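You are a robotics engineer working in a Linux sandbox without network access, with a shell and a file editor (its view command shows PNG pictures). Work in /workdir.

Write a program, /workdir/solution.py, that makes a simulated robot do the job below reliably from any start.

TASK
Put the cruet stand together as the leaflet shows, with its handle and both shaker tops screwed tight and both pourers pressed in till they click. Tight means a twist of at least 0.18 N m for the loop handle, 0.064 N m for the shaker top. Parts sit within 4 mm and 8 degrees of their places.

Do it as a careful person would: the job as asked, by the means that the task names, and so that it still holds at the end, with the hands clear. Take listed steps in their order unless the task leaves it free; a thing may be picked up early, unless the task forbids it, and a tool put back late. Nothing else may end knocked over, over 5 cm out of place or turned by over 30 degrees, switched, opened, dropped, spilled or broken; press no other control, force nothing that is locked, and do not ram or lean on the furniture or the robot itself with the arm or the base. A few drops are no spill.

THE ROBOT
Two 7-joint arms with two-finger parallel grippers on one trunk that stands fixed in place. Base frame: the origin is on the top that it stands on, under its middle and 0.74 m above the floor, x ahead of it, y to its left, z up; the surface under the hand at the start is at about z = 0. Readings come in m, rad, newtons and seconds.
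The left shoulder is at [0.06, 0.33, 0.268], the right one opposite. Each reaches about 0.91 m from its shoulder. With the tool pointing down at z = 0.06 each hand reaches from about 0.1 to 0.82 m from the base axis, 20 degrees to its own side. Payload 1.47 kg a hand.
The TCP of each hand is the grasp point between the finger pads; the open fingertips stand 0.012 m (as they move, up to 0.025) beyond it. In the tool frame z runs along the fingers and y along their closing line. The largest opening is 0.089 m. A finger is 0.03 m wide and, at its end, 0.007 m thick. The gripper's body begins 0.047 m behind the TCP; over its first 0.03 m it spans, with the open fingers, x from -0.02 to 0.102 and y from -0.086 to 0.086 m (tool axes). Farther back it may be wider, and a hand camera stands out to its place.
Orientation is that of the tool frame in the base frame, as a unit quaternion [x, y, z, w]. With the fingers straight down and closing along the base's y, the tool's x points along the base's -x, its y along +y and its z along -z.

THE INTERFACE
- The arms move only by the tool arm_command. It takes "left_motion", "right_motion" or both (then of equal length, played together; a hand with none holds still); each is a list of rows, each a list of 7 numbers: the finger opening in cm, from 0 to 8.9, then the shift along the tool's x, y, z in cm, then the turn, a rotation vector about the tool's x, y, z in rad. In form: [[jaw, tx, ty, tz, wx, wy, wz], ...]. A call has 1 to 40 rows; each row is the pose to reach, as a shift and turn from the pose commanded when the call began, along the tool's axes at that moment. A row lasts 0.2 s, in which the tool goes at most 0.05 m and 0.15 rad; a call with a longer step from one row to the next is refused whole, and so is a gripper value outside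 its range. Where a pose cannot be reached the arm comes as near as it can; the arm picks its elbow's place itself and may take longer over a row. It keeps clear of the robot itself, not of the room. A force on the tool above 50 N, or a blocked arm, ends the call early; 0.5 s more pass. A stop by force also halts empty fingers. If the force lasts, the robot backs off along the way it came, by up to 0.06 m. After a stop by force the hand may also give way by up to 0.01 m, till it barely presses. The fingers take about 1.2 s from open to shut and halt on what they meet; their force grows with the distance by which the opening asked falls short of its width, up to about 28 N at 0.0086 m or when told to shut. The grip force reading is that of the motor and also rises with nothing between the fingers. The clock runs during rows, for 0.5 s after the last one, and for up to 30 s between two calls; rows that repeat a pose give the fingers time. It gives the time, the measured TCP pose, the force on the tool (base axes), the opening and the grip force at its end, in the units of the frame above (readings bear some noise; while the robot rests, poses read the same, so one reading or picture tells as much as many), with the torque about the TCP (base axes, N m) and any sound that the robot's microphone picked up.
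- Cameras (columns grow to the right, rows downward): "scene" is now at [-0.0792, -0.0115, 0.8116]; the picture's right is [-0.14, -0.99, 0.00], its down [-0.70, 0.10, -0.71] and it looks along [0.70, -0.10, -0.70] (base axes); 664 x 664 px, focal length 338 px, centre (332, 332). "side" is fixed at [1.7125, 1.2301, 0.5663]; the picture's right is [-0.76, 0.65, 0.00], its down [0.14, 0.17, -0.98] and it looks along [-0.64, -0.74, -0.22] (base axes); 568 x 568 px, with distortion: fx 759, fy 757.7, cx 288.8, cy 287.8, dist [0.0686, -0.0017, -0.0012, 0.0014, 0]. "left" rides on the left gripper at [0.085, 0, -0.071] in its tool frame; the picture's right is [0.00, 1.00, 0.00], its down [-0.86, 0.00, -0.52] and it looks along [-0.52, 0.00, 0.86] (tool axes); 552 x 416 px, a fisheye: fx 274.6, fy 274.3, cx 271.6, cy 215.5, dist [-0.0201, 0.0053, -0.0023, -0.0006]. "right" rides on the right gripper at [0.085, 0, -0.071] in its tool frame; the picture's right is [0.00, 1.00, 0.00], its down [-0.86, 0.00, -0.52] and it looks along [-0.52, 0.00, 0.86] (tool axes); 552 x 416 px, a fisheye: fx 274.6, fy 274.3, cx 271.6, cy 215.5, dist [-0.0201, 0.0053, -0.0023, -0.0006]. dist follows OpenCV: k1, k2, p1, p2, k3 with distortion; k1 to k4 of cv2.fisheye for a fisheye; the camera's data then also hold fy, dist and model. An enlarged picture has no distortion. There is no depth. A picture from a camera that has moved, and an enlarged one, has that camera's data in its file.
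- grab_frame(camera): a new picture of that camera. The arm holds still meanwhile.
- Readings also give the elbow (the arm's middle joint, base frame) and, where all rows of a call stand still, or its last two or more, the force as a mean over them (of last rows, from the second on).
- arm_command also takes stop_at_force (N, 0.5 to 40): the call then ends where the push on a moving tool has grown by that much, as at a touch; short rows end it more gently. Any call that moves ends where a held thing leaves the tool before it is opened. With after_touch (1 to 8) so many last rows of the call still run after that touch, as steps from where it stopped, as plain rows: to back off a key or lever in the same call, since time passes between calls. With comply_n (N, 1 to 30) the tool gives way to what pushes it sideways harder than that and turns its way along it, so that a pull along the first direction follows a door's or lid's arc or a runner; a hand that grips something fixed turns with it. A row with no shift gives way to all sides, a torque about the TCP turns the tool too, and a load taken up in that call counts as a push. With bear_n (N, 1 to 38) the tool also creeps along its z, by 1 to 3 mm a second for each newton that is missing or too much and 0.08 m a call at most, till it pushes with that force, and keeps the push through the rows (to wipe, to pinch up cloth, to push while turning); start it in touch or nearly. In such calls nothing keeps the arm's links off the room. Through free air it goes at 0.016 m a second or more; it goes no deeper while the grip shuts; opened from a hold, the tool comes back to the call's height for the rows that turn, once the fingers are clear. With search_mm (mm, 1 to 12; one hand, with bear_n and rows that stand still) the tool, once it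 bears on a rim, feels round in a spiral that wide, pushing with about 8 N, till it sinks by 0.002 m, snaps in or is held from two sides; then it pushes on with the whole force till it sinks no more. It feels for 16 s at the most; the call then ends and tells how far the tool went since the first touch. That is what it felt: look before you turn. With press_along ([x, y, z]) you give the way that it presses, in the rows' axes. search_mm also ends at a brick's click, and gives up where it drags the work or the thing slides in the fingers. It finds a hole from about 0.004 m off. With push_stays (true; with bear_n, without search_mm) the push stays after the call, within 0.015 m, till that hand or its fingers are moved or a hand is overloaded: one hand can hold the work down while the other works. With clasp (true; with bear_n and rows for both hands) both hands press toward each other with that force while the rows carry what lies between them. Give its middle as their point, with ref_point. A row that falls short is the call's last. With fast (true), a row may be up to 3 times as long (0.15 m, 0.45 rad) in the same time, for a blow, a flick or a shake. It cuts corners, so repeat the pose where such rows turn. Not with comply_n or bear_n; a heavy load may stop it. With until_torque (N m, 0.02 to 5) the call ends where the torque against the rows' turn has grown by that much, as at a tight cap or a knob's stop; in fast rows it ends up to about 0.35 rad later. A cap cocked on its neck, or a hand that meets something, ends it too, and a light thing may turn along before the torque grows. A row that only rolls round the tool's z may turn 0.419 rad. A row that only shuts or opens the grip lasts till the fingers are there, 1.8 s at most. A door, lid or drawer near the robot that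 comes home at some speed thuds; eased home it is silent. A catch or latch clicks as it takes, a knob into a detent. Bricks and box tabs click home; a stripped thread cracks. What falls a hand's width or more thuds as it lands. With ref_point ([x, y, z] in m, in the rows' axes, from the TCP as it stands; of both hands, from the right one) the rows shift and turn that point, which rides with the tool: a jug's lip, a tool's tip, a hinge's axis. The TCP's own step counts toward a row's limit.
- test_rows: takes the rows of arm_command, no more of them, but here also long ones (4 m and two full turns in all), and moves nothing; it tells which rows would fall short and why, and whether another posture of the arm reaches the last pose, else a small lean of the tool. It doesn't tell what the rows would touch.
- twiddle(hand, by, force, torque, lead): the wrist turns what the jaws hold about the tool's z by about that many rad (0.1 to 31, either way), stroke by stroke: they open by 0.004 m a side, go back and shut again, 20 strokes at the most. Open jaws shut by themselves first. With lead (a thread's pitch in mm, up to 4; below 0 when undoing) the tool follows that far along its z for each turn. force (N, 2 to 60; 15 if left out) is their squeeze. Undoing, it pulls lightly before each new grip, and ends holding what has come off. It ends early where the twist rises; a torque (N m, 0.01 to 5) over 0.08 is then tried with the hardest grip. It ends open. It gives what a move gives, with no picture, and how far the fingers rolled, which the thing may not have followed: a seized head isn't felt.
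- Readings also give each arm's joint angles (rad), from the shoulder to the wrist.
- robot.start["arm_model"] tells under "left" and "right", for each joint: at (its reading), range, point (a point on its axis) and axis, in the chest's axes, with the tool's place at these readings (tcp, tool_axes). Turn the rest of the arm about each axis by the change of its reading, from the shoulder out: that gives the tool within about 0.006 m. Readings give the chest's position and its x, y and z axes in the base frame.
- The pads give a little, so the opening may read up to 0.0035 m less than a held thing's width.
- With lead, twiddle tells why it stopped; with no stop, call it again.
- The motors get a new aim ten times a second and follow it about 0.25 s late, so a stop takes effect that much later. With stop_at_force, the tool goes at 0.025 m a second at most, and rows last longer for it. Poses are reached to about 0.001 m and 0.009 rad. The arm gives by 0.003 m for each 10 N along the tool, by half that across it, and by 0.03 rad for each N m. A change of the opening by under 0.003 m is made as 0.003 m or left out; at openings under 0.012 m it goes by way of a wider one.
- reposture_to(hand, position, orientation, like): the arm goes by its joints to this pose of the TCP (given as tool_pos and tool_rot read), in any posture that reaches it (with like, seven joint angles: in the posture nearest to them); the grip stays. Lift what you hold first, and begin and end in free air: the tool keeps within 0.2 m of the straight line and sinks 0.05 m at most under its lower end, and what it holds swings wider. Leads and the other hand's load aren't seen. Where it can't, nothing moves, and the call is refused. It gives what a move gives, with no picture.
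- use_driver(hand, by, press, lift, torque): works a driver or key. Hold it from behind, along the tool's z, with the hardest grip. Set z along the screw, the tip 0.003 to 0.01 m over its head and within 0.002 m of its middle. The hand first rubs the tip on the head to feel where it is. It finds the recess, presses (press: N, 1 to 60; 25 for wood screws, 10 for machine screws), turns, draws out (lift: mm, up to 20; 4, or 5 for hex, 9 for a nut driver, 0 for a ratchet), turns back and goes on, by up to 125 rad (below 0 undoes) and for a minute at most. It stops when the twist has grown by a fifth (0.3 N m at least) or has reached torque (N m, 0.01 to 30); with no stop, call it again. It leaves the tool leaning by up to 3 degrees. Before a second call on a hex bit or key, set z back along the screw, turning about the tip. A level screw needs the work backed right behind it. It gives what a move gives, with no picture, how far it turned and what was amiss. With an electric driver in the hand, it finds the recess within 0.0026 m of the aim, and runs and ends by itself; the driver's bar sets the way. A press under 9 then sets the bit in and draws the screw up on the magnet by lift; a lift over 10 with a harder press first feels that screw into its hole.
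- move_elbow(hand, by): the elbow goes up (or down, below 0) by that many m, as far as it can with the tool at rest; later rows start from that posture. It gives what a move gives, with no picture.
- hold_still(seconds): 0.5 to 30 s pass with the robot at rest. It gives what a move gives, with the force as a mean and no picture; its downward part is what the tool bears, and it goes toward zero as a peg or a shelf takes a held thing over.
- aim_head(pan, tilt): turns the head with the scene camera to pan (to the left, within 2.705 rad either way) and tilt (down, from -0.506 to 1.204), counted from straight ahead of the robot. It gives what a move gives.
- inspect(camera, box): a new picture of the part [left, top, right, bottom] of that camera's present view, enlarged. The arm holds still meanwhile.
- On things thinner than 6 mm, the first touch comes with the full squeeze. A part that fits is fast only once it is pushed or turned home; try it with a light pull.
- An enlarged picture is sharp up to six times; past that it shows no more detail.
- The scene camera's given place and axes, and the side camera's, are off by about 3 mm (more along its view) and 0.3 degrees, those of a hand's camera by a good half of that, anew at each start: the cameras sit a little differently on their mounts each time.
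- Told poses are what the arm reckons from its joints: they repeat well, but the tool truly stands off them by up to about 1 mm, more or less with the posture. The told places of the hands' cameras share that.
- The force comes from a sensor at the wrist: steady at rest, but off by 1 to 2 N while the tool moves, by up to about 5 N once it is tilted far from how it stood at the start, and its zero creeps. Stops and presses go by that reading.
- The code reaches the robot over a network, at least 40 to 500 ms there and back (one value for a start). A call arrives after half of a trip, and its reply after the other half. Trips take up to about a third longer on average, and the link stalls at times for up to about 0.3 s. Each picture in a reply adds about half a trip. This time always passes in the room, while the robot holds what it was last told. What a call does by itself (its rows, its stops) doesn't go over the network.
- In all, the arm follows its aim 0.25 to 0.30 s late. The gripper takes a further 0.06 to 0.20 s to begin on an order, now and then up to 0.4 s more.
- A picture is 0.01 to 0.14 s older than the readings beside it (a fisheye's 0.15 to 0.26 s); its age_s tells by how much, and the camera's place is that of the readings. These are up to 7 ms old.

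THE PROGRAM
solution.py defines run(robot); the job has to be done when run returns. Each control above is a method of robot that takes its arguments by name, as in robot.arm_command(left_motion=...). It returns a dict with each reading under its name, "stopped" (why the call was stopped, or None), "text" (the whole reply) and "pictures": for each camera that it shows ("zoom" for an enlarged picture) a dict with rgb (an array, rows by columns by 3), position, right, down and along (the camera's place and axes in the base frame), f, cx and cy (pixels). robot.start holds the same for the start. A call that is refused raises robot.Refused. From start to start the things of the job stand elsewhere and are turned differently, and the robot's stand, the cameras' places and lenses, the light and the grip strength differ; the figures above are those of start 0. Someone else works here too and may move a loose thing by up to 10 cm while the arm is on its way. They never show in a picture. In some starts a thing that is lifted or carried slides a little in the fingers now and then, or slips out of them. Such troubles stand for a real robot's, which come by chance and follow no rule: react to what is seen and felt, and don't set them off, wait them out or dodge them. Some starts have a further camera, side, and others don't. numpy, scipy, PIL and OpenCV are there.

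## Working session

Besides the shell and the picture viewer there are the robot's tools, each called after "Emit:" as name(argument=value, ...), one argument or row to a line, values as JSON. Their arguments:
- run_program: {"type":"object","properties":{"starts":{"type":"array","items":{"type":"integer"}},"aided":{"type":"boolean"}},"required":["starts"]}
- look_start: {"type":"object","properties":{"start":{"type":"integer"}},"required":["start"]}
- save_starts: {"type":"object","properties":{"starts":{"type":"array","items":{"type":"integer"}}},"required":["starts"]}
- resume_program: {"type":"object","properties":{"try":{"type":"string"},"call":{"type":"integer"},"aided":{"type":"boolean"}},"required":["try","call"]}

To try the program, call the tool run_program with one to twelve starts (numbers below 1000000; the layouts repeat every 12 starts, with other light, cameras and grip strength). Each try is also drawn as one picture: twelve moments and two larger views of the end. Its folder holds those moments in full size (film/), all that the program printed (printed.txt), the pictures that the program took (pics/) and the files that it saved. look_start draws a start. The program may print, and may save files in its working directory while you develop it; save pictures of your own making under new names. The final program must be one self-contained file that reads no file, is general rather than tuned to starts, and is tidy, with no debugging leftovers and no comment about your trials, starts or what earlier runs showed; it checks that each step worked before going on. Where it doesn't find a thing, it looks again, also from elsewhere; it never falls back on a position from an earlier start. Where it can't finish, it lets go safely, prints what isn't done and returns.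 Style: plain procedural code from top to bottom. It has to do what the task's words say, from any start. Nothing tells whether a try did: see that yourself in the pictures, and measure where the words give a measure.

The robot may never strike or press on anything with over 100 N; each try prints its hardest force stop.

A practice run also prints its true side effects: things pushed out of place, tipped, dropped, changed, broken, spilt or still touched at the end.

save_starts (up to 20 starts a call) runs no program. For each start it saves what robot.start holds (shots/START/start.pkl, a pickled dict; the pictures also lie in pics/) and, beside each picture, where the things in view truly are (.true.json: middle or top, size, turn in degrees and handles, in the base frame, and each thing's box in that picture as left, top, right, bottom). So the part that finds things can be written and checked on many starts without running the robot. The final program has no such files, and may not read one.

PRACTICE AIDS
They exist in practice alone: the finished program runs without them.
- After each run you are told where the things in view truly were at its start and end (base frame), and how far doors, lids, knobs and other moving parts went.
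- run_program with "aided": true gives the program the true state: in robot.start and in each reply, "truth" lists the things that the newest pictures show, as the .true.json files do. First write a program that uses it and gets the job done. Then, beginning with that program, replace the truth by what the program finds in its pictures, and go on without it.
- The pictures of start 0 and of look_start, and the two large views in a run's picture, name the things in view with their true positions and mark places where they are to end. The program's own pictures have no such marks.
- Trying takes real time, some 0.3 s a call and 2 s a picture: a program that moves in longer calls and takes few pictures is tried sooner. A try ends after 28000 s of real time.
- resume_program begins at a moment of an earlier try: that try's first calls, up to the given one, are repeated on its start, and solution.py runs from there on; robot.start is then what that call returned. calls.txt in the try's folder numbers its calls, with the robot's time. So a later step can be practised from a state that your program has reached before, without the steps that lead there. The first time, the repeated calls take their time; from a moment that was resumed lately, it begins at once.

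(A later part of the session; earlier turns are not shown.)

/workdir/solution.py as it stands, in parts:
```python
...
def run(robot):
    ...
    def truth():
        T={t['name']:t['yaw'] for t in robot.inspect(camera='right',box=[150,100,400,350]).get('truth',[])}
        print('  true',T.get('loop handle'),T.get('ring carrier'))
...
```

```bash
cd /workdir && wc -l dev/p/* && cat dev/p/6_task.py
```

```text
  147 dev/p/1_head.py
  206 dev/p/2_arm.py
  196 dev/p/3_move.py
  207 dev/p/4_see.py
  282 dev/p/5_find.py
  571 dev/p/6_task.py
   40 dev/p/7_run.py
   97 dev/p/8_dev.py
   17 dev/p/9_drop.py
   14 dev/p/9_exp.py
    9 dev/p/9_resume.py
    9 dev/p/9_slide.py
 1795 total


# ---------------------------------------------------------------- taking and setting down

# Grips on a thing that stands: its width, the fingers' opening, the height of the TCP over its foot,
# and the pitches of the hand in the order of preference.
GRIP = {
    'dish': (9.5, 40, 75, [0]), 'carrier': (18, 40, 68, [0]), 'handle': (8, 40, 76, [0]),
    'holder': (28, 40, 63.7, [30, -30, 20, -20]), 'shaker': (32, 44, 63.7, [30, -30, 20, -20]),
    'top': (32, 44, 29.7, [30, -30]), 'cruet': (21, 34, 123, [0]), 'pourer': (24, 34, 32, [-45]),
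}
# Grips on a thing that lies, from which a quarter turn stands it up: width, opening, the TCP's place along it, pitch.
TIP = {'pourer': (24, 34, 32, 45), 'top': (32, 44, 26, 60), 'shaker': (32, 44, 48, 45), 'holder': (28, 40, 48, 45),
       'cruet': (42, 54, 66, 45), 'handle': (16, 60, 40, 48)}
# Grips on a thing that lies, from straight above: width, opening, places along it, and the pads' depth under its axis.
LIFTS = {
    'pourer': [(24, 32, (18, 11, 25, 5, 31), 3), (23.5, 32, (18, 11, 25), -3), (6, 14, (43, 48), 3), (14, 20, (-7, -9), 2.5)],
    'top': [(32, 42, (7, 0, 14), 5)], 'shaker': [(32, 42, (28, 18, 38), 5)], 'holder': [(28, 38, (28, 18, 38), 5)],
    'cruet': [(42, 52, (40, 28, 52), 5)], 'handle': [(16, 26, (24, 12), 4), (49, 60, (71.5,), 3)],
}
AROUND = np.arange(0, 360, 10.0)
DABS = 0.55 * np.sqrt(np.arange(32))[:, None] * heading(137.5 * np.arange(32))  # a spiral of places round a hole


def nearer_hand(name):
    return min(HANDS, key=lambda hand: np.linalg.norm(things[name][:2] - shoulder(hand)[:2]))


def sizes(name):
    """The width at which the thing is held as it rests now, and the opening for that."""
    return (TIP if things[name][4] > 45 else GRIP)[shape(name)][:2]


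def grips(hand, name, pose, pitch):
    """The hand's poses that hold the thing, were it at this pose. If it does not stand, they can tip it up."""
    kind = shape(name)
    if pose[4] < 45:
        yaws = {'carrier': pose[3] + AROUND[::9], 'handle': pose[3] + AROUND[9::18]}.get(kind, AROUND)
        height, aside = pose[2] + GRIP[kind][2], 24.3 * np.sin(np.radians(pitch)) * (kind == 'pourer')
    else:
        aside, pitch = TIP[kind][2:]
        height = floor(middle(name, pose)) + heading(pitch) @ [24.5, 15, 0] + 1.3
        yaws, aside = ([pose[3]], aside) if pose[4] < 135 else (AROUND, 13.7)
    return within_wrist(hand, [[*(pose[:2] + aside * heading(yaw)[:2]), height, yaw, pitch] for yaw in yaws])


def best(hand, poses, opening, points):
    """The pose with the most room, and that room. Among roomy poses the wrist's middle is preferred."""
    gaps = merit(hand, poses, opening, points)
    i = np.argmax(np.minimum(gaps, 12) - np.abs(poses[:, 3] - middle_yaw(hand, poses)) / 100 - np.arange(len(poses)) / 1000)
    return poses[i], gaps[i]


def grasp(hand, name, options, fit=None):
    """Looks at the thing twice from close by, and shuts the fingers on it at the best of options(pose)."""
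    size, opening = fit or sizes(name)
    use(hand)
    grip, gap = best(hand, options(things[name]), opening, obstacles(name))
    if gap < 0.5:
        doubt(name)
        travel(hand, [*things[name][:2], 210, middle_yaw(hand, things[name]), 0])
        look(hand, name)
        raise RuntimeError(f'there is no room to take the {name}')
    # A part in its seat is found by what it sits on, unless the camera looks straight down on it.
    shown = SEATS[name][0] if seated(name) and grip[4] < 15 else name
    # A standing loop shows its yaw only when it is seen face on.
    aside = np.copysign(90, middle_yaw(hand, grip) - grip[3]) * (shown == 'handle' and things[name][4] < 45)
    state['jaw'][hand] = state['opening'] = opening
    travel(hand, grip + [0, 0, 60, aside, 0])
    for turned, height in ((aside, 55), (0, 35)):
        sure = look(hand, shown)[1]
        poses = options(things[name])
        grip = poses[np.argmin(np.linalg.norm(poses - grip, axis=1))]
        glide(hand, [grip + [0, 0, 55, turned, 0], grip + [0, 0, height, turned, 0]])
    state['rest'] = reading(hand, 'ft_force'), reading(hand, 'ft_torque')
    move(hand, grip, step=6, stop_at_force=6)
    if actual(hand)[2] > grip[2] + 2 or not -4 < set_jaws(hand, 0) - size < 2.5:
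        state['failed'].append(grip)
        if not sure or width(hand) < 1:
            doubt(name)
        raise RuntimeError(f'the fingers did not get hold of the {name}')


def hold(hand, name):
    """Notes how the hand holds the thing, which the fingers have set in their middle."""
    pose, grip = things[name], state['pose'][hand]
    tcp, tool = measured(hand)
    state['held'][hand] = dict(name=name, origin=grip, foot=(pose[:3] - tcp) @ tool * [1, 0, 1],
                               axes=tool.T @ turn(grip[3] if is_round(name, pose[4]) else pose[3], pose[4]))
    state.update(loose=None, fallen={})


def carried(hand, pose):
    """The pose of what the hand holds, were the hand at this pose."""
    held, tool = state['held'][hand], tool_axes(pose)
    axes = tool @ held['axes']
    yaw = np.degrees(np.arctan2(-axes[0, 1], axes[1, 1]))
    tilt = np.degrees(np.arctan2(axes[:, 2] @ heading(yaw), axes[2, 2]))
    return np.array([*(pose[:3] + tool @ held['foot']), yaw + 180 * (tilt < -45), abs(tilt)])


def check_hold(hand):
    """Looks at what the hand holds, for how far it has slid down and how far aside the camera takes it to be."""
    held = state['held'][hand]
    name, pose = held['name'], carried(hand, actual(hand))
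    tcp, tool = measured(hand)
    pose[:3] = tcp + tool @ held['foot']
    view = photo(hand, middle(name, pose), 110 if name == 'carrier' else 55)
    model = in_sight(view, edges(name), pose, fingers(hand))
    moves = [[*tool[:, 1], 0, 0]]
    if name != 'handle':  # its loop is seen edge on, which does not show its height
        moves.append([0, 0, 1, 0, 0])
        poses = pose + grid([0], [0], np.arange(-SLIDE[name], 2), [0], [0])
        pose = poses[np.argmax(match([view], model, poses, 0.8))]
    pose, rate = climb(lambda poses, step: match([view], model, poses, step), pose, moves, 0.8)
    if rate > 0.25:
        held['foot'] = (pose[:3] - tcp) @ tool


def carrying_to(hand, place, yaw, pitch):
    """The hand's pose, at this yaw and pitch, that brings the foot of what it holds to the place."""
    foot = tool_axes([0, 0, 0, yaw, pitch]) @ state['held'][hand]['foot']
    return np.array([*(np.asarray(place)[:3] - foot), yaw, pitch])


def lower(hand, goal, clear, force=5):
    """Goes down to the goal, feeling its way for the last clear mm. Returns how far over the goal it is stopped."""
    glide(hand, raised(goal, clear))
    move(hand, raised(goal, -3), step=force / 2, stop_at_force=force)
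    return actual(hand)[2] - goal[2]


def release(hand):
    state['held'][hand] = None
    set_jaws(hand, state['opening'])
    glide(hand, raised(actual(hand), 60), step=15)


def let_go(hand):
    """After a mishap: puts back what the hand still holds, opens it and lifts it clear."""
    held = state['held'][hand]
    if held and width(hand) > 1:
        if not held.get('returned'):
            held['returned'] = True
            travel(hand, raised(held['origin'], SLIDE[held['name']] + 14))
        move(hand, [*state['pose'][hand][:2], held['origin'][2] - 3, *state['pose'][hand][3:]], step=3, stop_at_force=5)
    state['held'][hand] = None
    if state['jaw'][hand] == 0:
        set_jaws(hand, state['opening'])
    if state['pose'][hand][2] < 220:
        move(hand, raised(actual(hand), 60), step=5, stop_at_force=8)


# ---------------------------------------------------------------- things that lie, or stand in a tight place

def open_spots(hand, points):
    """A few places that are well clear of these points and handy for the hand, the best one first."""
    homes = np.array([things[n] for n in things if shape(n) in ('tray', 'dish')])
    spots = grid(homes[:, 0].mean() + np.arange(-90, 121, 15), np.arange(homes[:, 1].min() - 120, homes[:, 1].max() + 121, 15))
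    far = np.linalg.norm(spots - [500, 0.75 * shoulder(hand)[1]], axis=1)
    rates = np.minimum(cKDTree(points[:, :2]).query(spots)[0], 70) - far / 30
    chosen = []
    for _ in range(10):
        chosen.append(spots[np.argmax(rates)])
        rates[np.linalg.norm(spots - chosen[-1], axis=1) < 50] = -np.inf
    return chosen


def put_down(hand, name):
    """Sets the part that has just been taken down in the open, turned as far toward its usual rest as the wrist allows."""
    hold(hand, name)
    pitches = np.arange(-45, 61)
    tilts = np.array([carried(hand, np.array([0, 0, 0, 0, pitch]))[4] for pitch in pitches])
    height, tilt = min(RESTS[shape(name)], key=lambda rest: max(np.abs(tilts - rest[1]).min(), 3))
    pitch = pitches[np.argmin(np.abs(tilts - tilt))]
    points = obstacles(name)
    body = np.vstack([load(hand), hand_skin(hand_boxes(width(hand))[:1], 8)])
    plans = []
    for spot in open_spots(hand, points):
        for goal in within_wrist(hand, [[*spot, 0, yaw, pitch] for yaw in AROUND[::2]]):
            goal[:2] += spot - middle(name, carried(hand, goal))[:2]
            goal[2] = floor(spot) - (body @ tool_axes(goal)[2]).min()
            pose = np.array([*carried(hand, goal)[:2], floor(spot) + height, carried(hand, goal)[3], tilt])
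            gap = merit(hand, goal, state['opening'], points)[0]
            if tilt > 45 and gap > 0:  # it has to be taken again
                gap = min(gap, merit(hand, grips(hand, name, pose, 0), TIP[shape(name)][1], points).max())
            plans.append((min(gap, 15) - abs(goal[3] - state['pose'][hand][3]) / 100, gap, goal, pose))
        _, gap, goal, pose = max(plans, key=lambda plan: plan[0])
        if gap > 6:
            break
    if gap < 0.5:
        raise RuntimeError(f'there is no room to put the {name} down')
    travel(hand, raised(goal, SLIDE[name] + 14))
    lower(hand, goal, SLIDE[name])
    things[name] = pose
    release(hand)
    look(hand, name)


def roll_clear(hand, name):
    """Rolls a lying thing under the shut fingertips, to the side where it has more room. It goes half as far as they do."""
    size, _, places, _ = LIFTS[shape(name)][0]
    crown = np.array([0, 0, places[0]])
    tree = cKDTree(obstacles(name)[:, :2])
    sides = things[name][3] + np.array([90, -90])
    way = max(heading(sides), key=lambda way: tree.query((placed(crown, things[name]) + 20 * way)[:2])[0])
    grasp(hand, name, lambda pose: within_wrist(
        hand, [[*(placed(crown, pose) - 9 * way + [0, 0, size / 2 + 26]), yaw, 0] for yaw in sides]), (0, 0))
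    push(hand, [0, 0, 7], state['rest'][0])
    start = state['pose'][hand]
    move(hand, start + [*(36 * way), 0, 0], step=4, stop_at_force=12)
    things[name] = things[name] + (state['pose'][hand] - start) * [0.5, 0.5, 0, 0, 0]
    release(hand)
    look(hand, name)


def take_lying(hand, name):
    """Takes a lying thing from straight above, after rolling it clear if there is no room for the fingers."""
    def options(pose, places, depth):
        return within_wrist(hand, [[*(placed(np.array([0, 0, along]), pose) + [0, 0, 24.3 - depth]), pose[3] + flip, 0]
                                   for along in places for flip in (0, 180)])
    lifts = LIFTS[shape(name)]
    for rolls_left in (2, 1, 0):
        # A grip over the axis stays above the rims, wherever they are, and so needs less room.
        gaps = [best(hand, options(things[name], places, depth), opening, obstacles(name))[1] * (4 if depth < 0 else 1)
                for _, opening, places, depth in lifts]
        if max(gaps) > 2.5 or not rolls_left:
            break
        roll_clear(hand, name)
    size, opening, *where = lifts[np.argmax(np.minimum(gaps, 4))]
    grasp(hand, name, lambda pose: options(pose, *where), (size, opening))


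def from_above(hand, name, pose):
    """Upright grips on a thing that stands either way up, also with the thing off the middle of the pads."""
    poses = grips(hand, name, np.array([*pose[:2], floor(pose), 0, 0]), 0)
    return np.array([grip + [*(by * heading(grip[3])), 0, 0] for by in (0, 7, -7) for grip in poses])


def make_ready(hand, name):
    """Moves a part from a tight place into the open, and stands it up. A pourer is tipped up only on its way."""
    for moves in range(3):
        pose, points, pitches = things[name], obstacles(name), GRIP[shape(name)][3]
        gap = max(best(hand, grips(hand, name, pose, pitch), sizes(name)[1], points)[1] for pitch in pitches)
        tight = gap < 3 and not moves
        if leans(name, pose) or tight and not is_round(name, pose[4]) and pose[4] > 5:
            take_lying(hand, name)
        elif tight and pitches[0]:
            grasp(hand, name, lambda pose: from_above(hand, name, pose))
        elif pose[4] > 45 and shape(name) != 'pourer':
            grasp(hand, name, lambda pose: grips(hand, name, pose, 0))
        else:
            return
        put_down(hand, name)


# ---------------------------------------------------------------- the stand as a whole

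def tighten_handle(hand, force):
    """Turns the handle on in small steps and returns the twist. A loop that is nearly in line is brought into line."""
    push(hand, [0, 0, force], state['rest'][0])
    most = 0
    for _ in range(12):
        send(hand, state['pose'][hand] - [0, 0, 0, 3, 0])
        twist = (reading(hand, 'ft_torque') - state['rest'][1])[2]
        most = max(most, twist)
        if most > 0.28 and not (twist == most < 0.5 and 4 < wrap(state['pose'][hand][3] - things['dish'][3], 180) < 20):
            break
    return most


def leave_handle(hand):
    """Lets go of the handle and looks where the stand is. The fingers tell the loop's yaw better than a picture does."""
    yaw = actual(hand)[3] + 90
    set_jaws(hand, 14)
    release(hand)
    look(hand, 'dish')
    things['handle'][2:4] = 74, yaw


def turn_stand(hand, by):
    """Lifts the stand just off the table by its handle, and turns it."""
    def options(pose):
        poses = grips(hand, 'handle', pose, 0)
        return poses[[np.argmin(np.abs(poses[:, 3] + by / 2 - middle_yaw(hand, pose)))]]
    grasp(hand, 'handle', options)
    start = state['pose'][hand]
    move(hand, raised(start, 9), step=3)
    weight = (state['rest'][0] - reading(hand, 'ft_force'))[2]
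    stopped = weight < 4 or move(hand, start + [0, 0, 9, by, 0], swing=6, until_torque=0.15)
    move(hand, [*start[:2], start[2] - 3, state['pose'][hand][3], 0], step=2, stop_at_force=16)
    if stopped or by > 0:  # if the stand has brushed the table, that may have loosened the handle
        for force in (8, 12, 16, 20):
            if tighten_handle(hand, force) > 0.25:
                break
    note('dish', things['dish'] + [0, 0, 0, actual(hand)[3] - start[3], 0])
    leave_handle(hand)
    if stopped:
        raise RuntimeError('the stand did not turn freely')


def present(hand, rate, enough):
    """Turns the stand, if need be, till rate() finds enough room for the work at hand."""
    rates, kept = [], dict(things)
    for by in sorted(range(-160, 181, 20), key=abs):
        note('dish', things['dish'] + [0, 0, 0, by, 0])
        rates.append((min(rate(), enough), -abs(by), by))
        things.update(kept)
        if rates[-1][0] >= enough or 'handle' not in fitted:
            break
    by = max(rates)[2]
    parts = int(np.ceil(abs(by) / 120))
    for _ in range(parts):
        turn_stand(hand, by / parts)


def plan_setting(hand, name):
    """The hand's pose that sets the part in its seat, at a pitch at which it can be taken too, and the room."""
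    _, opening, _, pitches = GRIP[shape(name)]
    points = obstacles(name, SEATS[name][0])
    plans = []
    for pitch in pitches:
        goal, gap = best(hand, grips(hand, name, seat_pose(name), pitch), opening, points[points[:, 2] > 40])
        if gap > 0:
            taking = best(hand, grips(hand, name, things[name], pitch), sizes(name)[1], obstacles(name))[1]
            # The part comes in over the handle, and the arm must not be stretched out up there.
            elbow = postures(hand, raised(goal, 190 - seat_pose(name)[2]))[0][0, 3]
            gap = min(gap, taking + 3, 10 * elbow)
        plans.append((min(gap, 6), -len(plans), goal))
        if gap >= 6:
            break
    gap, _, goal = max(plans)
    return goal, gap


def feel_for_seat(hand, goal, sunk, force):
    """Dabs round a rim with what the hand holds, till it sinks to less than sunk mm over the goal."""
    for aside in DABS:
        pose = actual(hand)
        if pose[2] - goal[2] < sunk:
            break
        dab = goal + [*aside, 0, 0]
        glide(hand, [raised(pose, 3), [*dab[:2], pose[2] + 3, *dab[3:]]], step=2)
        move(hand, raised(dab, -3), step=force / 2, stop_at_force=force)


def deliver(hand, name, yaw, pitch):
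    """Carries the part over its seat, looks at the part and the seat once more, and lowers it into that seat."""
    base, _, entry = SEATS[name]
    clear = entry + SLIDE[name] + 8
    hold(hand, name)
    lookout = carrying_to(hand, raised(seat_pose(name), clear), yaw, pitch)
    if base != 'dish':
        lookout[:3] += 35 * heading(yaw) if pitch > 0 else [0, 0, 55]
        lookout = best(hand, lookout + grid([0], [0], [0, 25, 50, 75], [0], [0]), width(hand), obstacles(name))[0]
    travel(hand, lookout)
    check_hold(hand)
    look(hand, base)
    goal = carrying_to(hand, seat_pose(name), yaw, pitch)
    if base != 'dish' and pitch > 0:
        travel(hand, raised(goal, clear))
    sunk, force = min(entry * 0.55, 16), 5 if base == 'dish' else 3
    lower(hand, goal, clear, force)
    feel_for_seat(hand, goal, sunk, force)
    # A threaded part that sinks no deeper anywhere has slid in the fingers, and its thread has caught.
    if actual(hand)[2] - goal[2] > (SLIDE[name] if shape(name) in ('handle', 'top') else sunk):
        raise RuntimeError(f'the {name} does not go into its seat')
    if name == 'handle' and actual(hand)[2] - goal[2] < -2:
        raise RuntimeError('the handle misses the stud')
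    if actual(hand)[2] - goal[2] > 1.5:
        move(hand, [*actual(hand)[:2], *raised(goal, -3)[2:]], step=2, stop_at_force=5)
    things[name] = pose = np.array([*seat_pose(name)[:3], carried(hand, goal)[3], 0])
    state.update(loose=name, turned=0.0, sunk=0.0)
    release(hand)
    look(hand, name)
    if not seated(name):
        doubt(name)
        raise RuntimeError(f'the {name} is not in its seat')
    if name == 'handle':  # the stud centres it better than a picture shows
        things[name] = pose


def insert(name):
    """Sets a part loosely in its seat, unless it is there already."""
    if not seated(name):
        hand = nearer_hand(name)
        make_ready(hand, name)
        present(hand, lambda: plan_setting(hand, name)[1], 5)
        goal, gap = plan_setting(hand, name)
        if gap < 0.5:
            raise RuntimeError(f'there is no room to set the {name}')
        grasp(hand, name, lambda pose: grips(hand, name, pose, goal[4]))
        deliver(hand, name, *goal[3:])


def hand_at_stand():
    """The hand that has worked last."""
    return min(HANDS, key=lambda hand: np.linalg.norm(state['pose'][hand][:2] - things['dish'][:2]))


# ---------------------------------------------------------------- the steps

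def square_up(hand):
    """Takes the dish's square post anew till the opening shows that the pads lie on its faces."""
    way = 1
    for _ in range(6):
        before = width(hand)
        off = np.degrees(np.arcsin(np.clip((before / 8.1) ** 2 - 1, 0, 1))) / 2
        if off < 3:
            return
        set_jaws(hand, 24)
        glide(hand, state['pose'][hand] + [0, 0, 0, way * off, 0])
        if set_jaws(hand, 0) > before + 0.2:
            way = -way
    raise RuntimeError('the fingers do not lie square on the post')


def place_dish():
    """Sets the dish where both hands can work on it and get round it, with its post at a known yaw."""
    hand = nearer_hand('dish')
    points = obstacles('dish')
    spots = grid(np.arange(470, 561, 10), np.arange(-200, 201, 10), [0])
    free = cKDTree(points[points[:, 2] < 30, :2]).query(spots[:, :2])[0]
    spot = spots[np.argmin(np.linalg.norm(spots - [500, 10, 0], axis=1) + 10 * np.maximum(0, 138 - free))]
    grasp(hand, 'dish', lambda pose: grips(hand, 'dish', pose, 0)[::9])
    square_up(hand)
    hold(hand, 'dish')
    goal = carrying_to(hand, spot, state['pose'][hand][3] + wrap(10 - state['pose'][hand][3], 90), 0)
    travel(hand, raised(goal, SLIDE['dish'] + 4))
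    if lower(hand, goal, SLIDE['dish']) > SLIDE['dish'] - 2:
        raise RuntimeError('the dish does not come down on the table')
    things['dish'] = np.array([*spot, 190, 0])
    release(hand)
    look(hand, 'dish')
    state['site'] = things['dish'][:2].copy()


def fit_carrier():
    if not seated('carrier'):
        # The post's yaw holds only as long as nothing has moved or touched the dish.
        if np.linalg.norm(things['dish'][:2] - state.pop('site', np.inf)) > 8:
            place_dish()
            del state['site']
        hand = nearer_hand('carrier')

        def options(pose):
            poses = grips(hand, 'carrier', pose, 0)
            return poses[np.abs(poses[:, 3] + wrap(things['dish'][3] - pose[3]) - middle_yaw(hand, things['dish'])) < 140]
        grasp(hand, 'carrier', options)
        deliver(hand, 'carrier', state['pose'][hand][3] + wrap(things['dish'][3] - things['carrier'][3]), 0)
    things['dish'][3] = things['carrier'][3]
    fitted.append('carrier')


def fit_handle():
    things.setdefault('socket 3', things['handle'] * [1, 1, 1, 0, 0])  # the one in which the handle stands
    insert('handle')
    hand = hand_at_stand()
    grasp(hand, 'handle', lambda pose: grips(hand, 'handle', pose, 0))
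    goal, last = state['pose'][hand].copy(), middle_yaw(hand, things['dish']) - 90
    force = twist = 0
    for _ in range(16):
        move(hand, [*goal[:2], goal[2] - 2, *state['pose'][hand][3:]])
        goal[2:4] = goal[2] - (state['pose'][hand][3] - last) / 360, last
        stopped = move(hand, raised(goal, -2), until_torque=0.1)
        if stopped:
            force = min(force + 5, 20)
            twist = tighten_handle(hand, force)
        things['handle'][2:4] = max(74, goal[2] - GRIP['handle'][2]), actual(hand)[3] + 90
        if twist > 0.25:
            break
        if not stopped:
            move(hand, goal)
            set_jaws(hand, 68)
            glide(hand, goal + [0, 0, 0, 180, 0], swing=23)
            if set_jaws(hand, 0) < 1:
                doubt('handle')
                raise RuntimeError('the handle has come off the stud')
    else:
        raise RuntimeError('the handle does not come tight')
    leave_handle(hand)
    fitted.append('handle')


def fill_ring(name):
    insert(name)
    fitted.append(name)


def stroke_range(hand, name):
    """The widest run of poses, counter-clockwise, through which the hand can turn a top on its shaker."""
    runs = [[]]
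    for pitch in GRIP['top'][3]:
        poses = grips(hand, name, raised(seat_pose(name), -4), pitch)
        poses = poses[np.argsort(poses[:, 3])]
        runs.append([])
        for pose, gap in zip(poses, merit(hand, poses, 40, obstacles(name, SEATS[name][0]), lift=14)):
            runs[-1].append(pose) if gap > 2.5 else runs.append([])
    return np.array(max(runs, key=len))


def fit_top(name):
    """Screws a top down. The push keeps the shaker from turning along till the twist is about twice what is asked."""
    insert(name)
    hand = hand_at_stand()
    present(hand, lambda: len(stroke_range(hand, name)), 9)
    run = stroke_range(hand, name)
    if len(run) < 4:
        raise RuntimeError(f'there is no room to turn the {name}')
    grasp(hand, name, lambda pose: np.array([[*pose[:2], pose[2] + GRIP['top'][2], *grip[3:]] for grip in run]))
    entry, first, last = state['pose'][hand], run[-1, 3], run[0, 3]
    tight, limit = False, state['turned'] + 1400
    while not tight and state['turned'] < limit:
        start, press = state['pose'][hand], 8 if state['turned'] < 1000 else 12
        move(hand, raised(start, -press))
        height = actual(hand)[2]
        stopped = move(hand, [*start[:2], start[2] - press, last, start[4]], until_torque=0.09)
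        stroke = start[3] - actual(hand)[3]
        state['turned'] += max(stroke, 10)
        state['sunk'] += height - actual(hand)[2]
        tight = stopped and state['sunk'] > 3 and state['turned'] > (600 if stroke < 50 else 900)
        if not stopped:
            move(hand, raised(state['pose'][hand], press))
        things[name][2] = seat_pose(name)[2] - min(6, state['turned'] / 130)
        set_jaws(hand, 40)
        glide(hand, [*entry[:2], things[name][2] + GRIP['top'][2] + 2, first, entry[4]])
        set_jaws(hand, 0)
    goal = state['pose'][hand]
    push(hand, [0, 0, 13], state['rest'][0])
    move(hand, [*state['pose'][hand][:3], min(entry[3], first - 30), entry[4]], swing=4)
    move(hand, raised(actual(hand), -1))
    set_jaws(hand, 40)
    glide(hand, [*goal[:3], *entry[3:]])
    release(hand)
    look(hand, name)
    if not tight:
        raise RuntimeError(f'the {name} does not come tight')
    fitted.append(name)


def fit_pourer(name):
    """Sets a pourer in its cruet's neck, and presses on its collar, with the spout between the fingers, till it clicks."""
    state['snapped'] = False
    insert(name)
    hand, cruet = hand_at_stand(), SEATS[name][0]

    def plan():
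        poses = within_wrist(hand, [[*raised(things[name], 50)[:3], yaw, 0] for yaw in AROUND])
        return best(hand, poses, 12, obstacles(name, cruet))
    present(hand, lambda: plan()[1], 5)
    goal, gap = plan()
    if gap < 0.5:
        raise RuntimeError(f'there is no room to press the {name}')
    use(hand)
    state['jaw'][hand] = 12
    travel(hand, raised(goal, 55))
    look(hand, name)
    goal[:2] = things[name][:2]
    rest = reading(hand, 'ft_force')
    if abs(lower(hand, raised(goal, -4), 45) - 4) > 4:
        doubt(name)
        raise RuntimeError(f'the fingers did not come down on the collar of the {name}')
    for force in (10, 17, 24, 31, 38):
        if not state['snapped']:
            push(hand, [0, 0, force], rest)
    move(hand, raised(actual(hand), 10))
    glide(hand, raised(goal, 55))
    look(hand, name)
    if not state['snapped']:
        raise RuntimeError(f'the {name} did not click')
    fitted.append(name)
```

```bash
cd /workdir && cat dev/p/1_head.py dev/p/2_arm.py dev/p/7_run.py
```

```text
"""Puts the cruet stand together in the leaflet's order.

Lengths are in mm and angles in degrees, in the robot's base frame. A hand's pose
is [x, y, z, yaw, pitch]: with pitch > 0 the wrist leans toward the azimuth yaw,
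and the hand's camera is on the far side of the fingers. A thing's pose is
[x, y, z, yaw, tilt] of the middle of its foot; its axis leans by tilt toward yaw.
"""
import cv2
import numpy as np
from scipy.spatial import cKDTree
from scipy.spatial.transform import Rotation

HANDS = ('left', 'right')
PARTS = ('dish', 'carrier', 'oil', 'vinegar', 'holder', 'salt', 'pepper', 'handle',
         'top 1', 'top 2', 'pourer 1', 'pourer 2')
SHAPE = {'oil': 'cruet', 'vinegar': 'cruet', 'salt': 'shaker', 'pepper': 'shaker'}
TRAY_FLOOR, TRAY_RIM, DISH_FLOOR = 4.0, 18.0, 6.0
TRAY_HALF = np.array([162.5, 132.5])
BLACK = np.float32(14)  # a picture's values scale with the light as if black lay this far under zero

# Outlines of the round things, as (radius, height) from the foot up.
PROFILE = {
    'dish': [(82, 0), (82, 12)],
    'cruet': [(21, 0), (21, 68), (10.5, 96), (10.5, 110)],
    'shaker': [(16, 0), (16, 50), (12, 50), (12, 61)],
    'holder': [(14, 0), (14, 52), (11, 52), (11, 68)],
    'top': [(16, 0), (16, 13.5), (10, 17), (3, 18)],
    'pourer': [(6.8, 0), (7, 12), (12, 12), (12, 24), (4, 27), (2.3, 54)],
    'handle': [(8, 0), (8, 48)],
    'socket': [(11.5, 0), (11.5, 12)],
}
# The carrier's rings, as (x, y, outer radius) from its sleeve.
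RINGS = {'holder': (0, -51.2, 18), 'salt': (-47.2, -26.2, 20), 'pepper': (47.2, -26.2, 20),
         'oil': (-36.3, 29.9, 25), 'vinegar': (36.3, 29.9, 25)}
# What each part sits on, how far over that thing's foot it is set, and how far it sinks past the rim to get there.
SEATS = {'carrier': ('dish', 6, 82), 'handle': ('dish', 78, 10), **dict.fromkeys(RINGS, ('dish', 6, 33)),
         'top 1': ('salt', 56, 5), 'top 2': ('pepper', 56, 5), 'pourer 1': ('vinegar', 99, 11), 'pourer 2': ('oil', 99, 11)}
# How far a thing can slide down in the fingers and still be held.
SLIDE = {**dict.fromkeys(PARTS, 16), 'dish': 22, 'carrier': 22, 'handle': 40}

state = {}  # the robot, its last reply, and what each hand holds and was last told
things = {}  # name -> pose, as last seen
fitted = []  # the parts that sit on the dish


def shape(name):
    """The kind of body that a name such as 'salt' or 'top 2' stands for."""
    word = name.split()[0]
    return SHAPE.get(word, word)


def turn(yaw, tilt):
    """Rotation matrices: tilt about y, then yaw about z."""
    yaw, tilt = np.broadcast_arrays(np.radians(yaw), np.radians(tilt))
    c, s, up, out = np.cos(yaw), np.sin(yaw), np.cos(tilt), np.sin(tilt)
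    return np.stack([c * up, -s, c * out, s * up, c, s * out, -out, 0 * c, up], -1).reshape(c.shape + (3, 3))


def tool_axes(pose):
    pose = np.asarray(pose, float)
    return turn(pose[..., 3], pose[..., 4] + 180)


def heading(yaw):
    a = np.radians(yaw)
    return np.stack([np.cos(a), np.sin(a), 0 * a], -1)


def wrap(angle, period=360):
    return (angle + period / 2) % period - period / 2


def raised(pose, by):
    return np.asarray(pose, float) + [0, 0, by, 0, 0]


def line(a, b, step):
    """Points from a to b, both included, no farther apart than step."""
    a, b = np.asarray(a, float), np.asarray(b, float)
    return np.linspace(a, b, int(np.ceil(np.linalg.norm(b - a) / step)) + 1)


def grid(*ranges):
    """Every mix of these values, as rows."""
    return np.stack(np.meshgrid(*ranges, indexing='ij'), -1).reshape(-1, len(ranges)).astype(float)


def circle(radius, z, x=0.0, y=0.0, step=4.0):
    count = max(6, int(2 * np.pi * radius / step))
    return heading(np.arange(count) * 360 / count) * radius + [x, y, z]


def frame(half, z):
    """The corners of a rectangle, with the first one once more at the end."""
    return np.array([[x * half[0], y * half[1], z] for x, y in ((-1, -1), (1, -1), (1, 1), (-1, 1), (-1, -1))], float)


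def skin(name):
    """Points on a thing's surface, in its own frame."""
    kind = shape(name)
    outline = PROFILE.get(kind, [])
    parts = [circle(r, z) for a, b in zip(outline, outline[1:]) for r, z in line(a, b, 6)]
    if kind == 'dish':
        parts += [circle(5, z) for z in range(10, 89, 6)]
    if kind == 'carrier':
        parts += [circle(12, z) for z in range(2, 69, 6)]
        parts += [circle(r, z, x, y) for x, y, r in RINGS.values() for z in (0, 33)]
    if kind == 'handle':
        parts += [circle(r, x)[:, ::-1] + [0, 0, 71.5] for r, x in ((24.5, 0), (21, -4), (21, 4))]
    if kind == 'tray':
        rims = frame(TRAY_HALF, TRAY_RIM), frame(TRAY_HALF - 5, TRAY_RIM)
        parts += [line(a, b, 4) for corners in rims for a, b in zip(corners, corners[1:])]
    if kind == 'leaflet':
        parts += [line((97, y, 0), (-53, y, 265), 12) for y in range(-210, 211, 12)]
    return np.vstack(parts)


def placed(points, pose):
    return points @ turn(pose[3], pose[4]).T + pose[:3]


def seat_pose(name):
    base, height, _ = SEATS[name]
    x, y, _ = RINGS.get(name, (0, 0, 0))
    return np.array([*placed(np.array([x, y, height]), things[base]), things[base][3] + 110 * (name == 'handle'), 0])


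def seated(name):
    return name in SEATS and things[name][4] < 5 and np.linalg.norm(things[name][:3] - seat_pose(name)[:3]) < 9


def obstacles(*but):
    clouds = [placed(skin(n), p) for n, p in things.items() if n not in but]
    return np.vstack([np.zeros((1, 3)), state['cloth'], *clouds])


def floor(places):
    """The height of what lies flat at these places: the table, a tray or the dish."""
    places = np.asarray(places, float)[..., :2]
    height = np.zeros(places.shape[:-1])
    for name, pose in things.items():
        local = (places - pose[:2]) @ turn(pose[3], 0)[:2, :2]
        if shape(name) == 'tray':
            height = np.where((np.abs(local) < TRAY_HALF).all(-1), TRAY_FLOOR, height)
        if name == 'dish':
            height = np.where(np.linalg.norm(local, axis=-1) < 80, DISH_FLOOR, height)
    return height


# ---------------------------------------------------------------- arms

def call(control, **args):
    reply = getattr(state['robot'], control)(**args)
    if 'left_tool_pos' in reply:
        state['reply'] = reply
    state['snapped'] |= 'heard: snap' in reply['text']
    return reply


def reading(hand, what):
    return np.array(state['reply'][f'{hand}_{what}'], float)


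def measured(hand):
    """The TCP's place and the tool's axes as they read now."""
    return reading(hand, 'tool_pos') * 1000, Rotation.from_quat(reading(hand, 'tool_rot')).as_matrix()


def width(hand):
    return reading(hand, 'gripper_width') * 1000


def camera_axes(picture):
    return np.array([picture[axis] for axis in ('right', 'down', 'along')]).T


def white_balance(rgb):
    """The gains that make the gripper's body, which shows at the foot of a hand camera's picture, grey."""
    rows, columns = rgb.shape[:2]
    body = np.median(rgb[-rows // 12:, columns // 3:-columns // 3], axis=(0, 1)) + BLACK
    return (body.prod() ** (1 / 3) / body).astype(np.float32)


def shoulder(hand):
    return state['model'][hand]['points'][0]


def middle_yaw(hand, place):
    """The yaw at which the last joint is in the middle of its range."""
    d = np.asarray(place, float)[..., :2] - shoulder(hand)[:2]
    return np.degrees(np.arctan2(d[..., 1], d[..., 0])) + (180 if hand == 'left' else -180)


def within_wrist(hand, poses):
    """The same poses, with their yaw counted as the wrist can take it."""
    poses = np.array(poses, float)
    middle = middle_yaw(hand, poses)
    poses[..., 3] = middle + wrap(poses[..., 3] - middle)
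    return poses


def actual(hand):
    """The hand's pose as it reads now."""
    place, axes = measured(hand)
    yaw = np.degrees(np.arctan2(-axes[0, 1], axes[1, 1]))
    near = state['pose'][hand][3]
    pitch = np.degrees(np.arctan2(axes[2, 0], -axes[2, 2]))
    return np.array([*place, near + wrap(yaw - near), pitch])


def begin(robot):
    things.clear()
    fitted.clear()
    state.update(robot=robot, reply=robot.start, model={}, lens={}, pose={}, aim={}, jaw={}, held={},
                 failed=[], doubts=[], loose=None, fallen={}, turned=0.0, sunk=0.0, cloth=np.zeros((0, 3)), snapped=False)
    chest = np.array(robot.start['chest position']) * 1000
    chest_axes = np.array(robot.start['chest axes']).T
    for hand in HANDS:
        arm = robot.start['arm_model'][hand]
        axes = np.array(arm['axis']) @ chest_axes.T
        state['model'][hand] = dict(
            at=np.array(arm['at']), limits=np.array(arm['range']).T,
            points=np.array(arm['point']) * 1000 @ chest_axes.T + chest,
            axes=axes / np.linalg.norm(axes, axis=1, keepdims=True),
            tcp=chest_axes @ arm['tcp'] * 1000 + chest,
            tool=Rotation.from_matrix(chest_axes @ np.array(arm['tool_axes']).T).as_matrix())
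        roll = np.degrees(reading(hand, 'joint angles')[6]) * (1 if hand == 'left' else -1)
        state['pose'][hand] = np.array([0, 0, 0, middle_yaw(hand, measured(hand)[0]) + roll, 0])
        state['pose'][hand] = actual(hand)
        state['aim'][hand] = tcp, tool = measured(hand)
        state['jaw'][hand] = min(89.0, width(hand))
        state['held'][hand] = None
        picture = robot.start['pictures'][hand]
        state['lens'][hand] = dict(
            eye=(1000 * np.array(picture['position']) - tcp) @ tool, axes=tool.T @ camera_axes(picture), f=picture['f'],
            centre=np.array([picture['cx'], picture['cy']]), size=np.array(picture['rgb'].shape[1::-1]),
            gains=white_balance(picture['rgb']))


def forward(hand, joints):
    """For rows of joint angles: the TCP, the tool's axes, and each joint's point and axis."""
    arm = state['model'][hand]
    spin, shift = np.tile(np.eye(3), (len(joints), 1, 1)), np.zeros((len(joints), 3))
    points, axes = [], []
    for j, angle in enumerate((joints - arm['at']).T[..., None, None]):
        points.append(spin @ arm['points'][j] + shift)
        axes.append(spin @ arm['axes'][j])
        skew = np.cross(np.eye(3), arm['axes'][j])
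        spin = spin @ (np.eye(3) + np.sin(angle) * skew + (1 - np.cos(angle)) * skew @ skew)
        shift = points[j] - spin @ arm['points'][j]
    return spin @ arm['tcp'] + shift, spin @ arm['tool'], np.stack(points, 1), np.stack(axes, 1)


def follow(hand, joints, poses, rounds):
    """The joint angles that take the arm on to these poses by the least motion, and how far it falls short."""
    low, high = state['model'][hand]['limits']
    wanted = tool_axes(poses)
    for left in range(rounds, -1, -1):
        tcp, tool, points, axes = forward(hand, joints)
        miss = np.hstack([poses[:, :3] - tcp, 300 * Rotation.from_matrix(wanted @ tool.transpose(0, 2, 1)).as_rotvec()])
        if left:
            gain = np.concatenate([np.cross(axes, tcp[:, None] - points), 300 * axes], 2)
            step = (gain @ np.linalg.solve(gain.transpose(0, 2, 1) @ gain + 100 * np.eye(6), miss[..., None]))[..., 0]
            step /= np.maximum(1, np.abs(step).max(1, keepdims=True) / 0.4)
            joints = np.clip(joints + step, low + 0.1, high - 0.1)
    return joints, np.linalg.norm(miss, axis=1)


def postures(hand, poses, swivel=0):
    """Elbow-up joint angles for these poses, and whether each pose is reached with room to spare.

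    With a swivel, in rad, the shoulder faces farther inward and the upper arm rolls outward.
    """
    poses = np.atleast_2d(poses)
    side = 1 if hand == 'left' else -1
    middle = middle_yaw(hand, poses)
    joints = np.tile([0, 0.1, 0, 1.8, 0, 1.2, 0], (len(poses), 1))
    joints[:, 0] = swivel - side * np.radians(wrap(middle - 180))
    joints[:, 2] = -swivel
    joints[:, 6] = side * np.radians(np.clip(poses[:, 3] - middle, -150, 150))
    for share in (0, 0.35, 0.7):
        joints, _ = follow(hand, joints, poses * [1, 1, 1, 1, share], 3)
    joints, short = follow(hand, joints, poses, 6)
    return joints, (short < 0.5) & (np.abs(joints[:, 3] - 1.85) < 1) & (joints[:, 5] > 0.25) & (np.abs(joints[:, 6]) < 2.7)


def arm_room(hand, joints):
    """The gap between the arm and the leaflet. The upper arm bulges to the inner side, next to the shoulder."""
    if 'leaflet' not in things:
        return np.full(len(joints), 100.0)
    _, _, points, axes = forward(hand, joints)
    upper = axes[:, 2] * np.sign(((points[:, 3] - points[:, 1]) * axes[:, 2]).sum(1, keepdims=True))
    facing = heading(np.degrees(joints[:, 0]) * (-1 if hand == 'left' else 1))
    inward = np.cross(facing, [0, 0, 1 if hand == 'left' else -1])
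    balls = [points[:, 1] + a * upper + max(0, 69 - 0.38 * a) * inward for a in range(5, 240, 26)]
    balls += list(np.linspace(points[:, 3], points[:, 5], 8))
    return cKDTree(placed(skin('leaflet'), things['leaflet'])).query(np.array(balls))[0].min(0) - 70


def hand_boxes(opening):
    """Boxes round the gripper, as rows of x, |y| and height over the TCP, each from and to."""
    o = opening / 2
    t = 55 - np.sqrt(55 ** 2 - (o - 8.5) ** 2)
    return np.array([
        (-15, 15, o, o + 8, t - 24.5, t - 16), (-16, 16, o, o + 15, t - 16, t + 14),
        (-13, 13, 0, o + 27, t + 14, t + 25), (-13, 13, 0, 0.8 * o + 43, t + 25, 40),
        (-13, 13, 0, 0.67 * o + 57, 40, 78), (-28, 30, 0, 52, 47, 80), (-38, 38, 0, 52, 80, 150),
        (-56, -33, 0, 17, 81, 118), (72, 107, 0, 25, 64, 100), (37, 92, 0, 20, 88, 130),
        (-45, 45, 0, 45, 150, 290)])


def hand_skin(boxes, step):
    """Points in and on these boxes of the gripper, in the tool's frame."""
    half = np.vstack([grid(*[line([a], [b], step)[:, 0] for a, b in box.reshape(3, 2)]) for box in boxes])
    return np.vstack([half * [1, 1, -1], half * [1, -1, -1]])


def load(hand):
    """Points on what the hand holds, in the tool's frame."""
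    held = state['held'][hand]
    return skin(held['name']) @ held['axes'].T + held['foot'] if held else np.zeros((0, 3))


def room(poses, opening, points):
    """The gap between the gripper at each pose and the nearest of the points, or the floor under its body."""
    poses = np.atleast_2d(poses)
    boxes = hand_boxes(opening)
    gaps = []
    for pose in poses:
        axes = tool_axes(pose)
        local = (points - pose[:3]) @ axes * [1, 1, -1]
        local[:, 1] = np.abs(local[:, 1])
        local = local[(np.abs(local - [25, 0, 130]) < [125, 130, 200]).all(1)][:, None]
        outside = np.maximum(np.maximum(boxes[:, 0::2] - local, local - boxes[:, 1::2]), 0)
        low = pose[2] + np.minimum(boxes[5:, 0] * axes[2, 0], boxes[5:, 1] * axes[2, 0]) - boxes[5:, 4] * axes[2, 2]
        gaps.append(min(np.sqrt((outside ** 2).sum(-1).min(initial=40 ** 2)), low.min() - TRAY_FLOOR))
    return np.array(gaps)


def merit(hand, poses, opening, points, lift=112):
    """The least gap on the way straight down to each pose; -100 out of reach, and next to none where it has failed."""
    poses = np.atleast_2d(poses)
    gaps = np.full(len(poses), 40.0)
    swivels = np.clip(np.abs(poses[:, 1]) / 400 - 0.2, 0, 0.9)  # out at its side, the arm can turn away from the leaflet
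    for height in (0, max(lift - 14, 30)):
        good = postures(hand, raised(poses, height))[1]
        gaps = np.minimum(gaps, np.where(good, arm_room(hand, postures(hand, raised(poses, height), swivels)[0]), -100))
    for failed in state['failed']:
        gaps = np.where((np.abs(poses - failed)[:, [0, 1, 3, 4]] < [12, 12, 25, 25]).all(1), np.minimum(gaps, 0.6), gaps)
    for height in np.arange(0, lift + 1, 14):
        good = gaps > 0
        gaps[good] = np.minimum(gaps[good], room(raised(poses[good], height), opening, points))
    return gaps


STEPS = [
    ('setting out the dish', place_dish), *[('checking the cameras', calibrate, hand) for hand in HANDS],
    ('fitting the carrier', fit_carrier), ('screwing on the handle', fit_handle),
    *[(f'setting in the {name}', fill_ring, name) for name in ('holder', 'pepper', 'salt')],
    *[(f'screwing on {name}', fit_top, name) for name in ('top 1', 'top 2')],
    *[(f'setting in the {name}', fill_ring, name) for name in ('oil', 'vinegar')],
    *[(f'pressing in {name}', fit_pourer, name) for name in ('pourer 1', 'pourer 2')],
]


def attempt(step, *args):
    """Runs a step and tells whether it worked. After a mishap the hands let go, and everything is looked for afresh."""
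    state['failed'].clear()
    for mishaps in range(12):
        try:
            if mishaps or not things:
                for hand in HANDS:
                    let_go(hand)
                survey()
            step(*args)
            return True
        except (RuntimeError, state['robot'].Refused) as mishap:
            print(f'Mishap: {mishap}.')
    return False


def run(robot):
    begin(robot)
    left = list(STEPS)
    while left and attempt(*left[0][1:]):
        del left[0]
    for hand in HANDS * 2:
        try:
            let_go(hand)
            park(hand)
        except (RuntimeError, robot.Refused) as mishap:
            print(f'Mishap: {mishap}.')
    print(f'Not done: {"; ".join(step[0] for step in left)}.' if left else 'The cruet stand is together.')
```

```bash
cd /workdir && sed -i "s/t\['name'\]:t\['yaw'\]/t['name']:t.get('yaw')/" solution.py && cat solution.py
```

```text
import numpy as np
from scipy.spatial.transform import Rotation
def run(robot):
    def step(deg=0, down=0):
        r = robot.arm_command(right_motion=[[0,0,0,down/10,0,0,np.radians(deg)]])
        A = Rotation.from_quat(r['right_tool_rot']).as_matrix()
        return f"{np.degrees(np.arctan2(-A[0,1],A[1,1]))%360:.1f}:{r['right_ft_torque'][2]}", r
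    def truth():
        T={t['name']:t.get('yaw') for t in robot.inspect(camera='right',box=[150,100,400,350]).get('truth',[])}
        print('  true',T.get('loop handle'),T.get('ring carrier'))
    truth()
    for _ in range(2): s,r=step(0,3); print(s,r['right_ft_force'])
    for deg,n in ((-1,24),(1,30),(-1,12),(1,12),(-3,10),(3,10)):
        print(deg,' '.join(step(deg)[0] for _ in range(n))); truth()
```

Emit:
resume_program(
  try="061_start135",
  call=239,
  aided=true,
)

```text
start 135: the program ran to its end; ended at 544 s after 107 calls; force stops 0; side effects: cruet handle is still touched; picture: runs/064_start135/film.png
truly, at the start (base frame, m): cruet stand dish middle [0.522, -0.132, 0.044], turned 4.0 degrees; ring carrier middle [0.448, -0.5, 0.038], turned 91.0 degrees; oil cruet middle [0.601, -0.443, 0.059], turned 91.0 degrees; vinegar cruet middle [0.447, 0.105, 0.059], turned 90.0 degrees; salt shaker middle [0.547, 0.105, 0.035], turned 90.0 degrees; pepper shaker middle [0.602, -0.523, 0.035], turned 91.0 degrees; toothpick holder middle [0.637, 0.1, 0.038], turned 90.0 degrees; loop handle middle [0.543, -0.599, 0.052], turned 91.0 degrees; pourer middle [0.543, 0.19, 0.016], turned -87.0 degrees; pourer middle [0.451, 0.175, 0.016], turned 150.0 degrees; shaker top middle [0.599, 0.204, 0.013], turned -80.0 degrees; shaker top middle [0.484, 0.338, 0.009], turned -84.0 degrees; cruet leaflet middle [0.227, -0.126, 0.133], turned 88.0 degrees; right cruet tray middle [0.547, 0.175, 0.008], turned 90.0 degrees; red staff t-shirt middle [0.513, 0.487, 0.044], its own corners (two of the hem, then the upper outer ends) [[0.521, 0.392, 0.005], [0.494, 0.497, 0.002], [0.642, 0.406, 0.012], [0.453, 0.417, 0.001]], the middle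 of its top edge [0.545, 0.597, 0.005], 12% lying open
truly, at the end (base frame, m): cruet stand dish middle [0.501, -0.1, 0.044], turned 9.0 degrees; ring carrier middle [0.499, -0.092, 0.04], turned -172.0 degrees; oil cruet middle [0.601, -0.443, 0.059], turned 91.0 degrees; vinegar cruet middle [0.447, 0.105, 0.059], turned 90.0 degrees; salt shaker middle [0.547, 0.105, 0.035], turned 90.0 degrees; pepper shaker middle [0.602, -0.523, 0.035], turned 91.0 degrees; toothpick holder middle [0.637, 0.1, 0.038], turned 90.0 degrees; loop handle middle [0.501, -0.1, 0.122], turned -172.0 degrees; pourer middle [0.543, 0.19, 0.016], turned -87.0 degrees; pourer middle [0.451, 0.175, 0.016], turned 150.0 degrees; shaker top middle [0.599, 0.204, 0.013], turned -80.0 degrees; shaker top middle [0.484, 0.338, 0.009], turned -84.0 degrees; cruet leaflet middle [0.227, -0.126, 0.133], turned 88.0 degrees; red staff t-shirt middle [0.513, 0.487, 0.044], its own corners (two of the hem, then the upper outer ends) [[0.521, 0.392, 0.005], [0.494, 0.497, 0.002], [0.642, 0.406, 0.012], [0.453, 0.417, 0.001]], the middle of its top edge [0.545, 0.597, 0.005], 12% lying open; right cruet tray middle [0.547, 0.175, 0.008], turned 90.0 degrees; left cruet tray middle [0.502, -0.519, 0.01], turned 91.0 degrees
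  true -167.0 -172.0
192.5:0.34 [-0.6, -0.8, 8.8]
192.5:0.29 [-3.5, -2.0, 14.1]
-1 192.7:-0.08 193.2:-0.31 194.1:-0.48 194.9:-0.38 196.3:-0.43 197.2:-0.41 198.2:-0.36 199.2:-0.31 200.1:-0.29 201.2:-0.31 202.3:-0.28 203.7:-0.23 204.2:-0.23 205.5:-0.22 206.5:-0.19 207.5:-0.16 208.6:-0.14 209.5:-0.11 210.9:-0.08 211.8:-0.05 212.8:-0.05 213.7:-0.04 214.6:-0.05 215.9:-0.04
  true -144.0 -172.0
1 214.9:0.02 214.0:0.02 212.9:0.01 212.0:0.02 211.1:0.05 210.2:0.06 209.4:0.1 208.4:0.12 207.4:0.14 206.5:0.17 205.4:0.19 204.2:0.23 203.7:0.25 202.6:0.26 201.6:0.29 200.7:0.29 199.8:0.34 198.6:0.4 197.8:0.39 197.0:0.4 195.7:0.47 195.1:0.45 193.8:0.49 193.1:0.5 192.0:0.56 191.0:0.47 190.0:0.6 188.9:0.62 188.3:0.64 187.2:0.6
  true -172.0 -172.0
-1 187.6:0.33 187.9:0.07 188.4:-0.28 189.1:-0.5 189.8:-0.53 190.9:-0.47 192.0:-0.54 192.9:-0.49 194.3:-0.41 195.1:-0.43 196.0:-0.32 197.1:-0.41
  true -163.0 -172.0
1 197.1:-0.1 196.6:0.29 195.9:0.44 195.1:0.46 194.3:0.5 192.9:0.5 192.2:0.52 191.3:0.5 190.1:0.55 189.1:0.55 188.1:0.65 187.3:0.6
  true -172.0 -172.0
-3 188.3:-0.33 191.1:-0.47 194.1:-0.48 197.1:-0.34 200.2:-0.33 203.5:-0.26 206.6:-0.19 209.4:-0.11 212.6:-0.05 216.0:-0.04
  true -144.0 -172.0
3 212.9:0.01 210.3:0.07 207.4:0.12 204.2:0.21 201.6:0.28 198.6:0.33 195.9:0.43 193.2:0.47 190.0:0.58 187.5:0.67
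  true -172.0 -172.0
```

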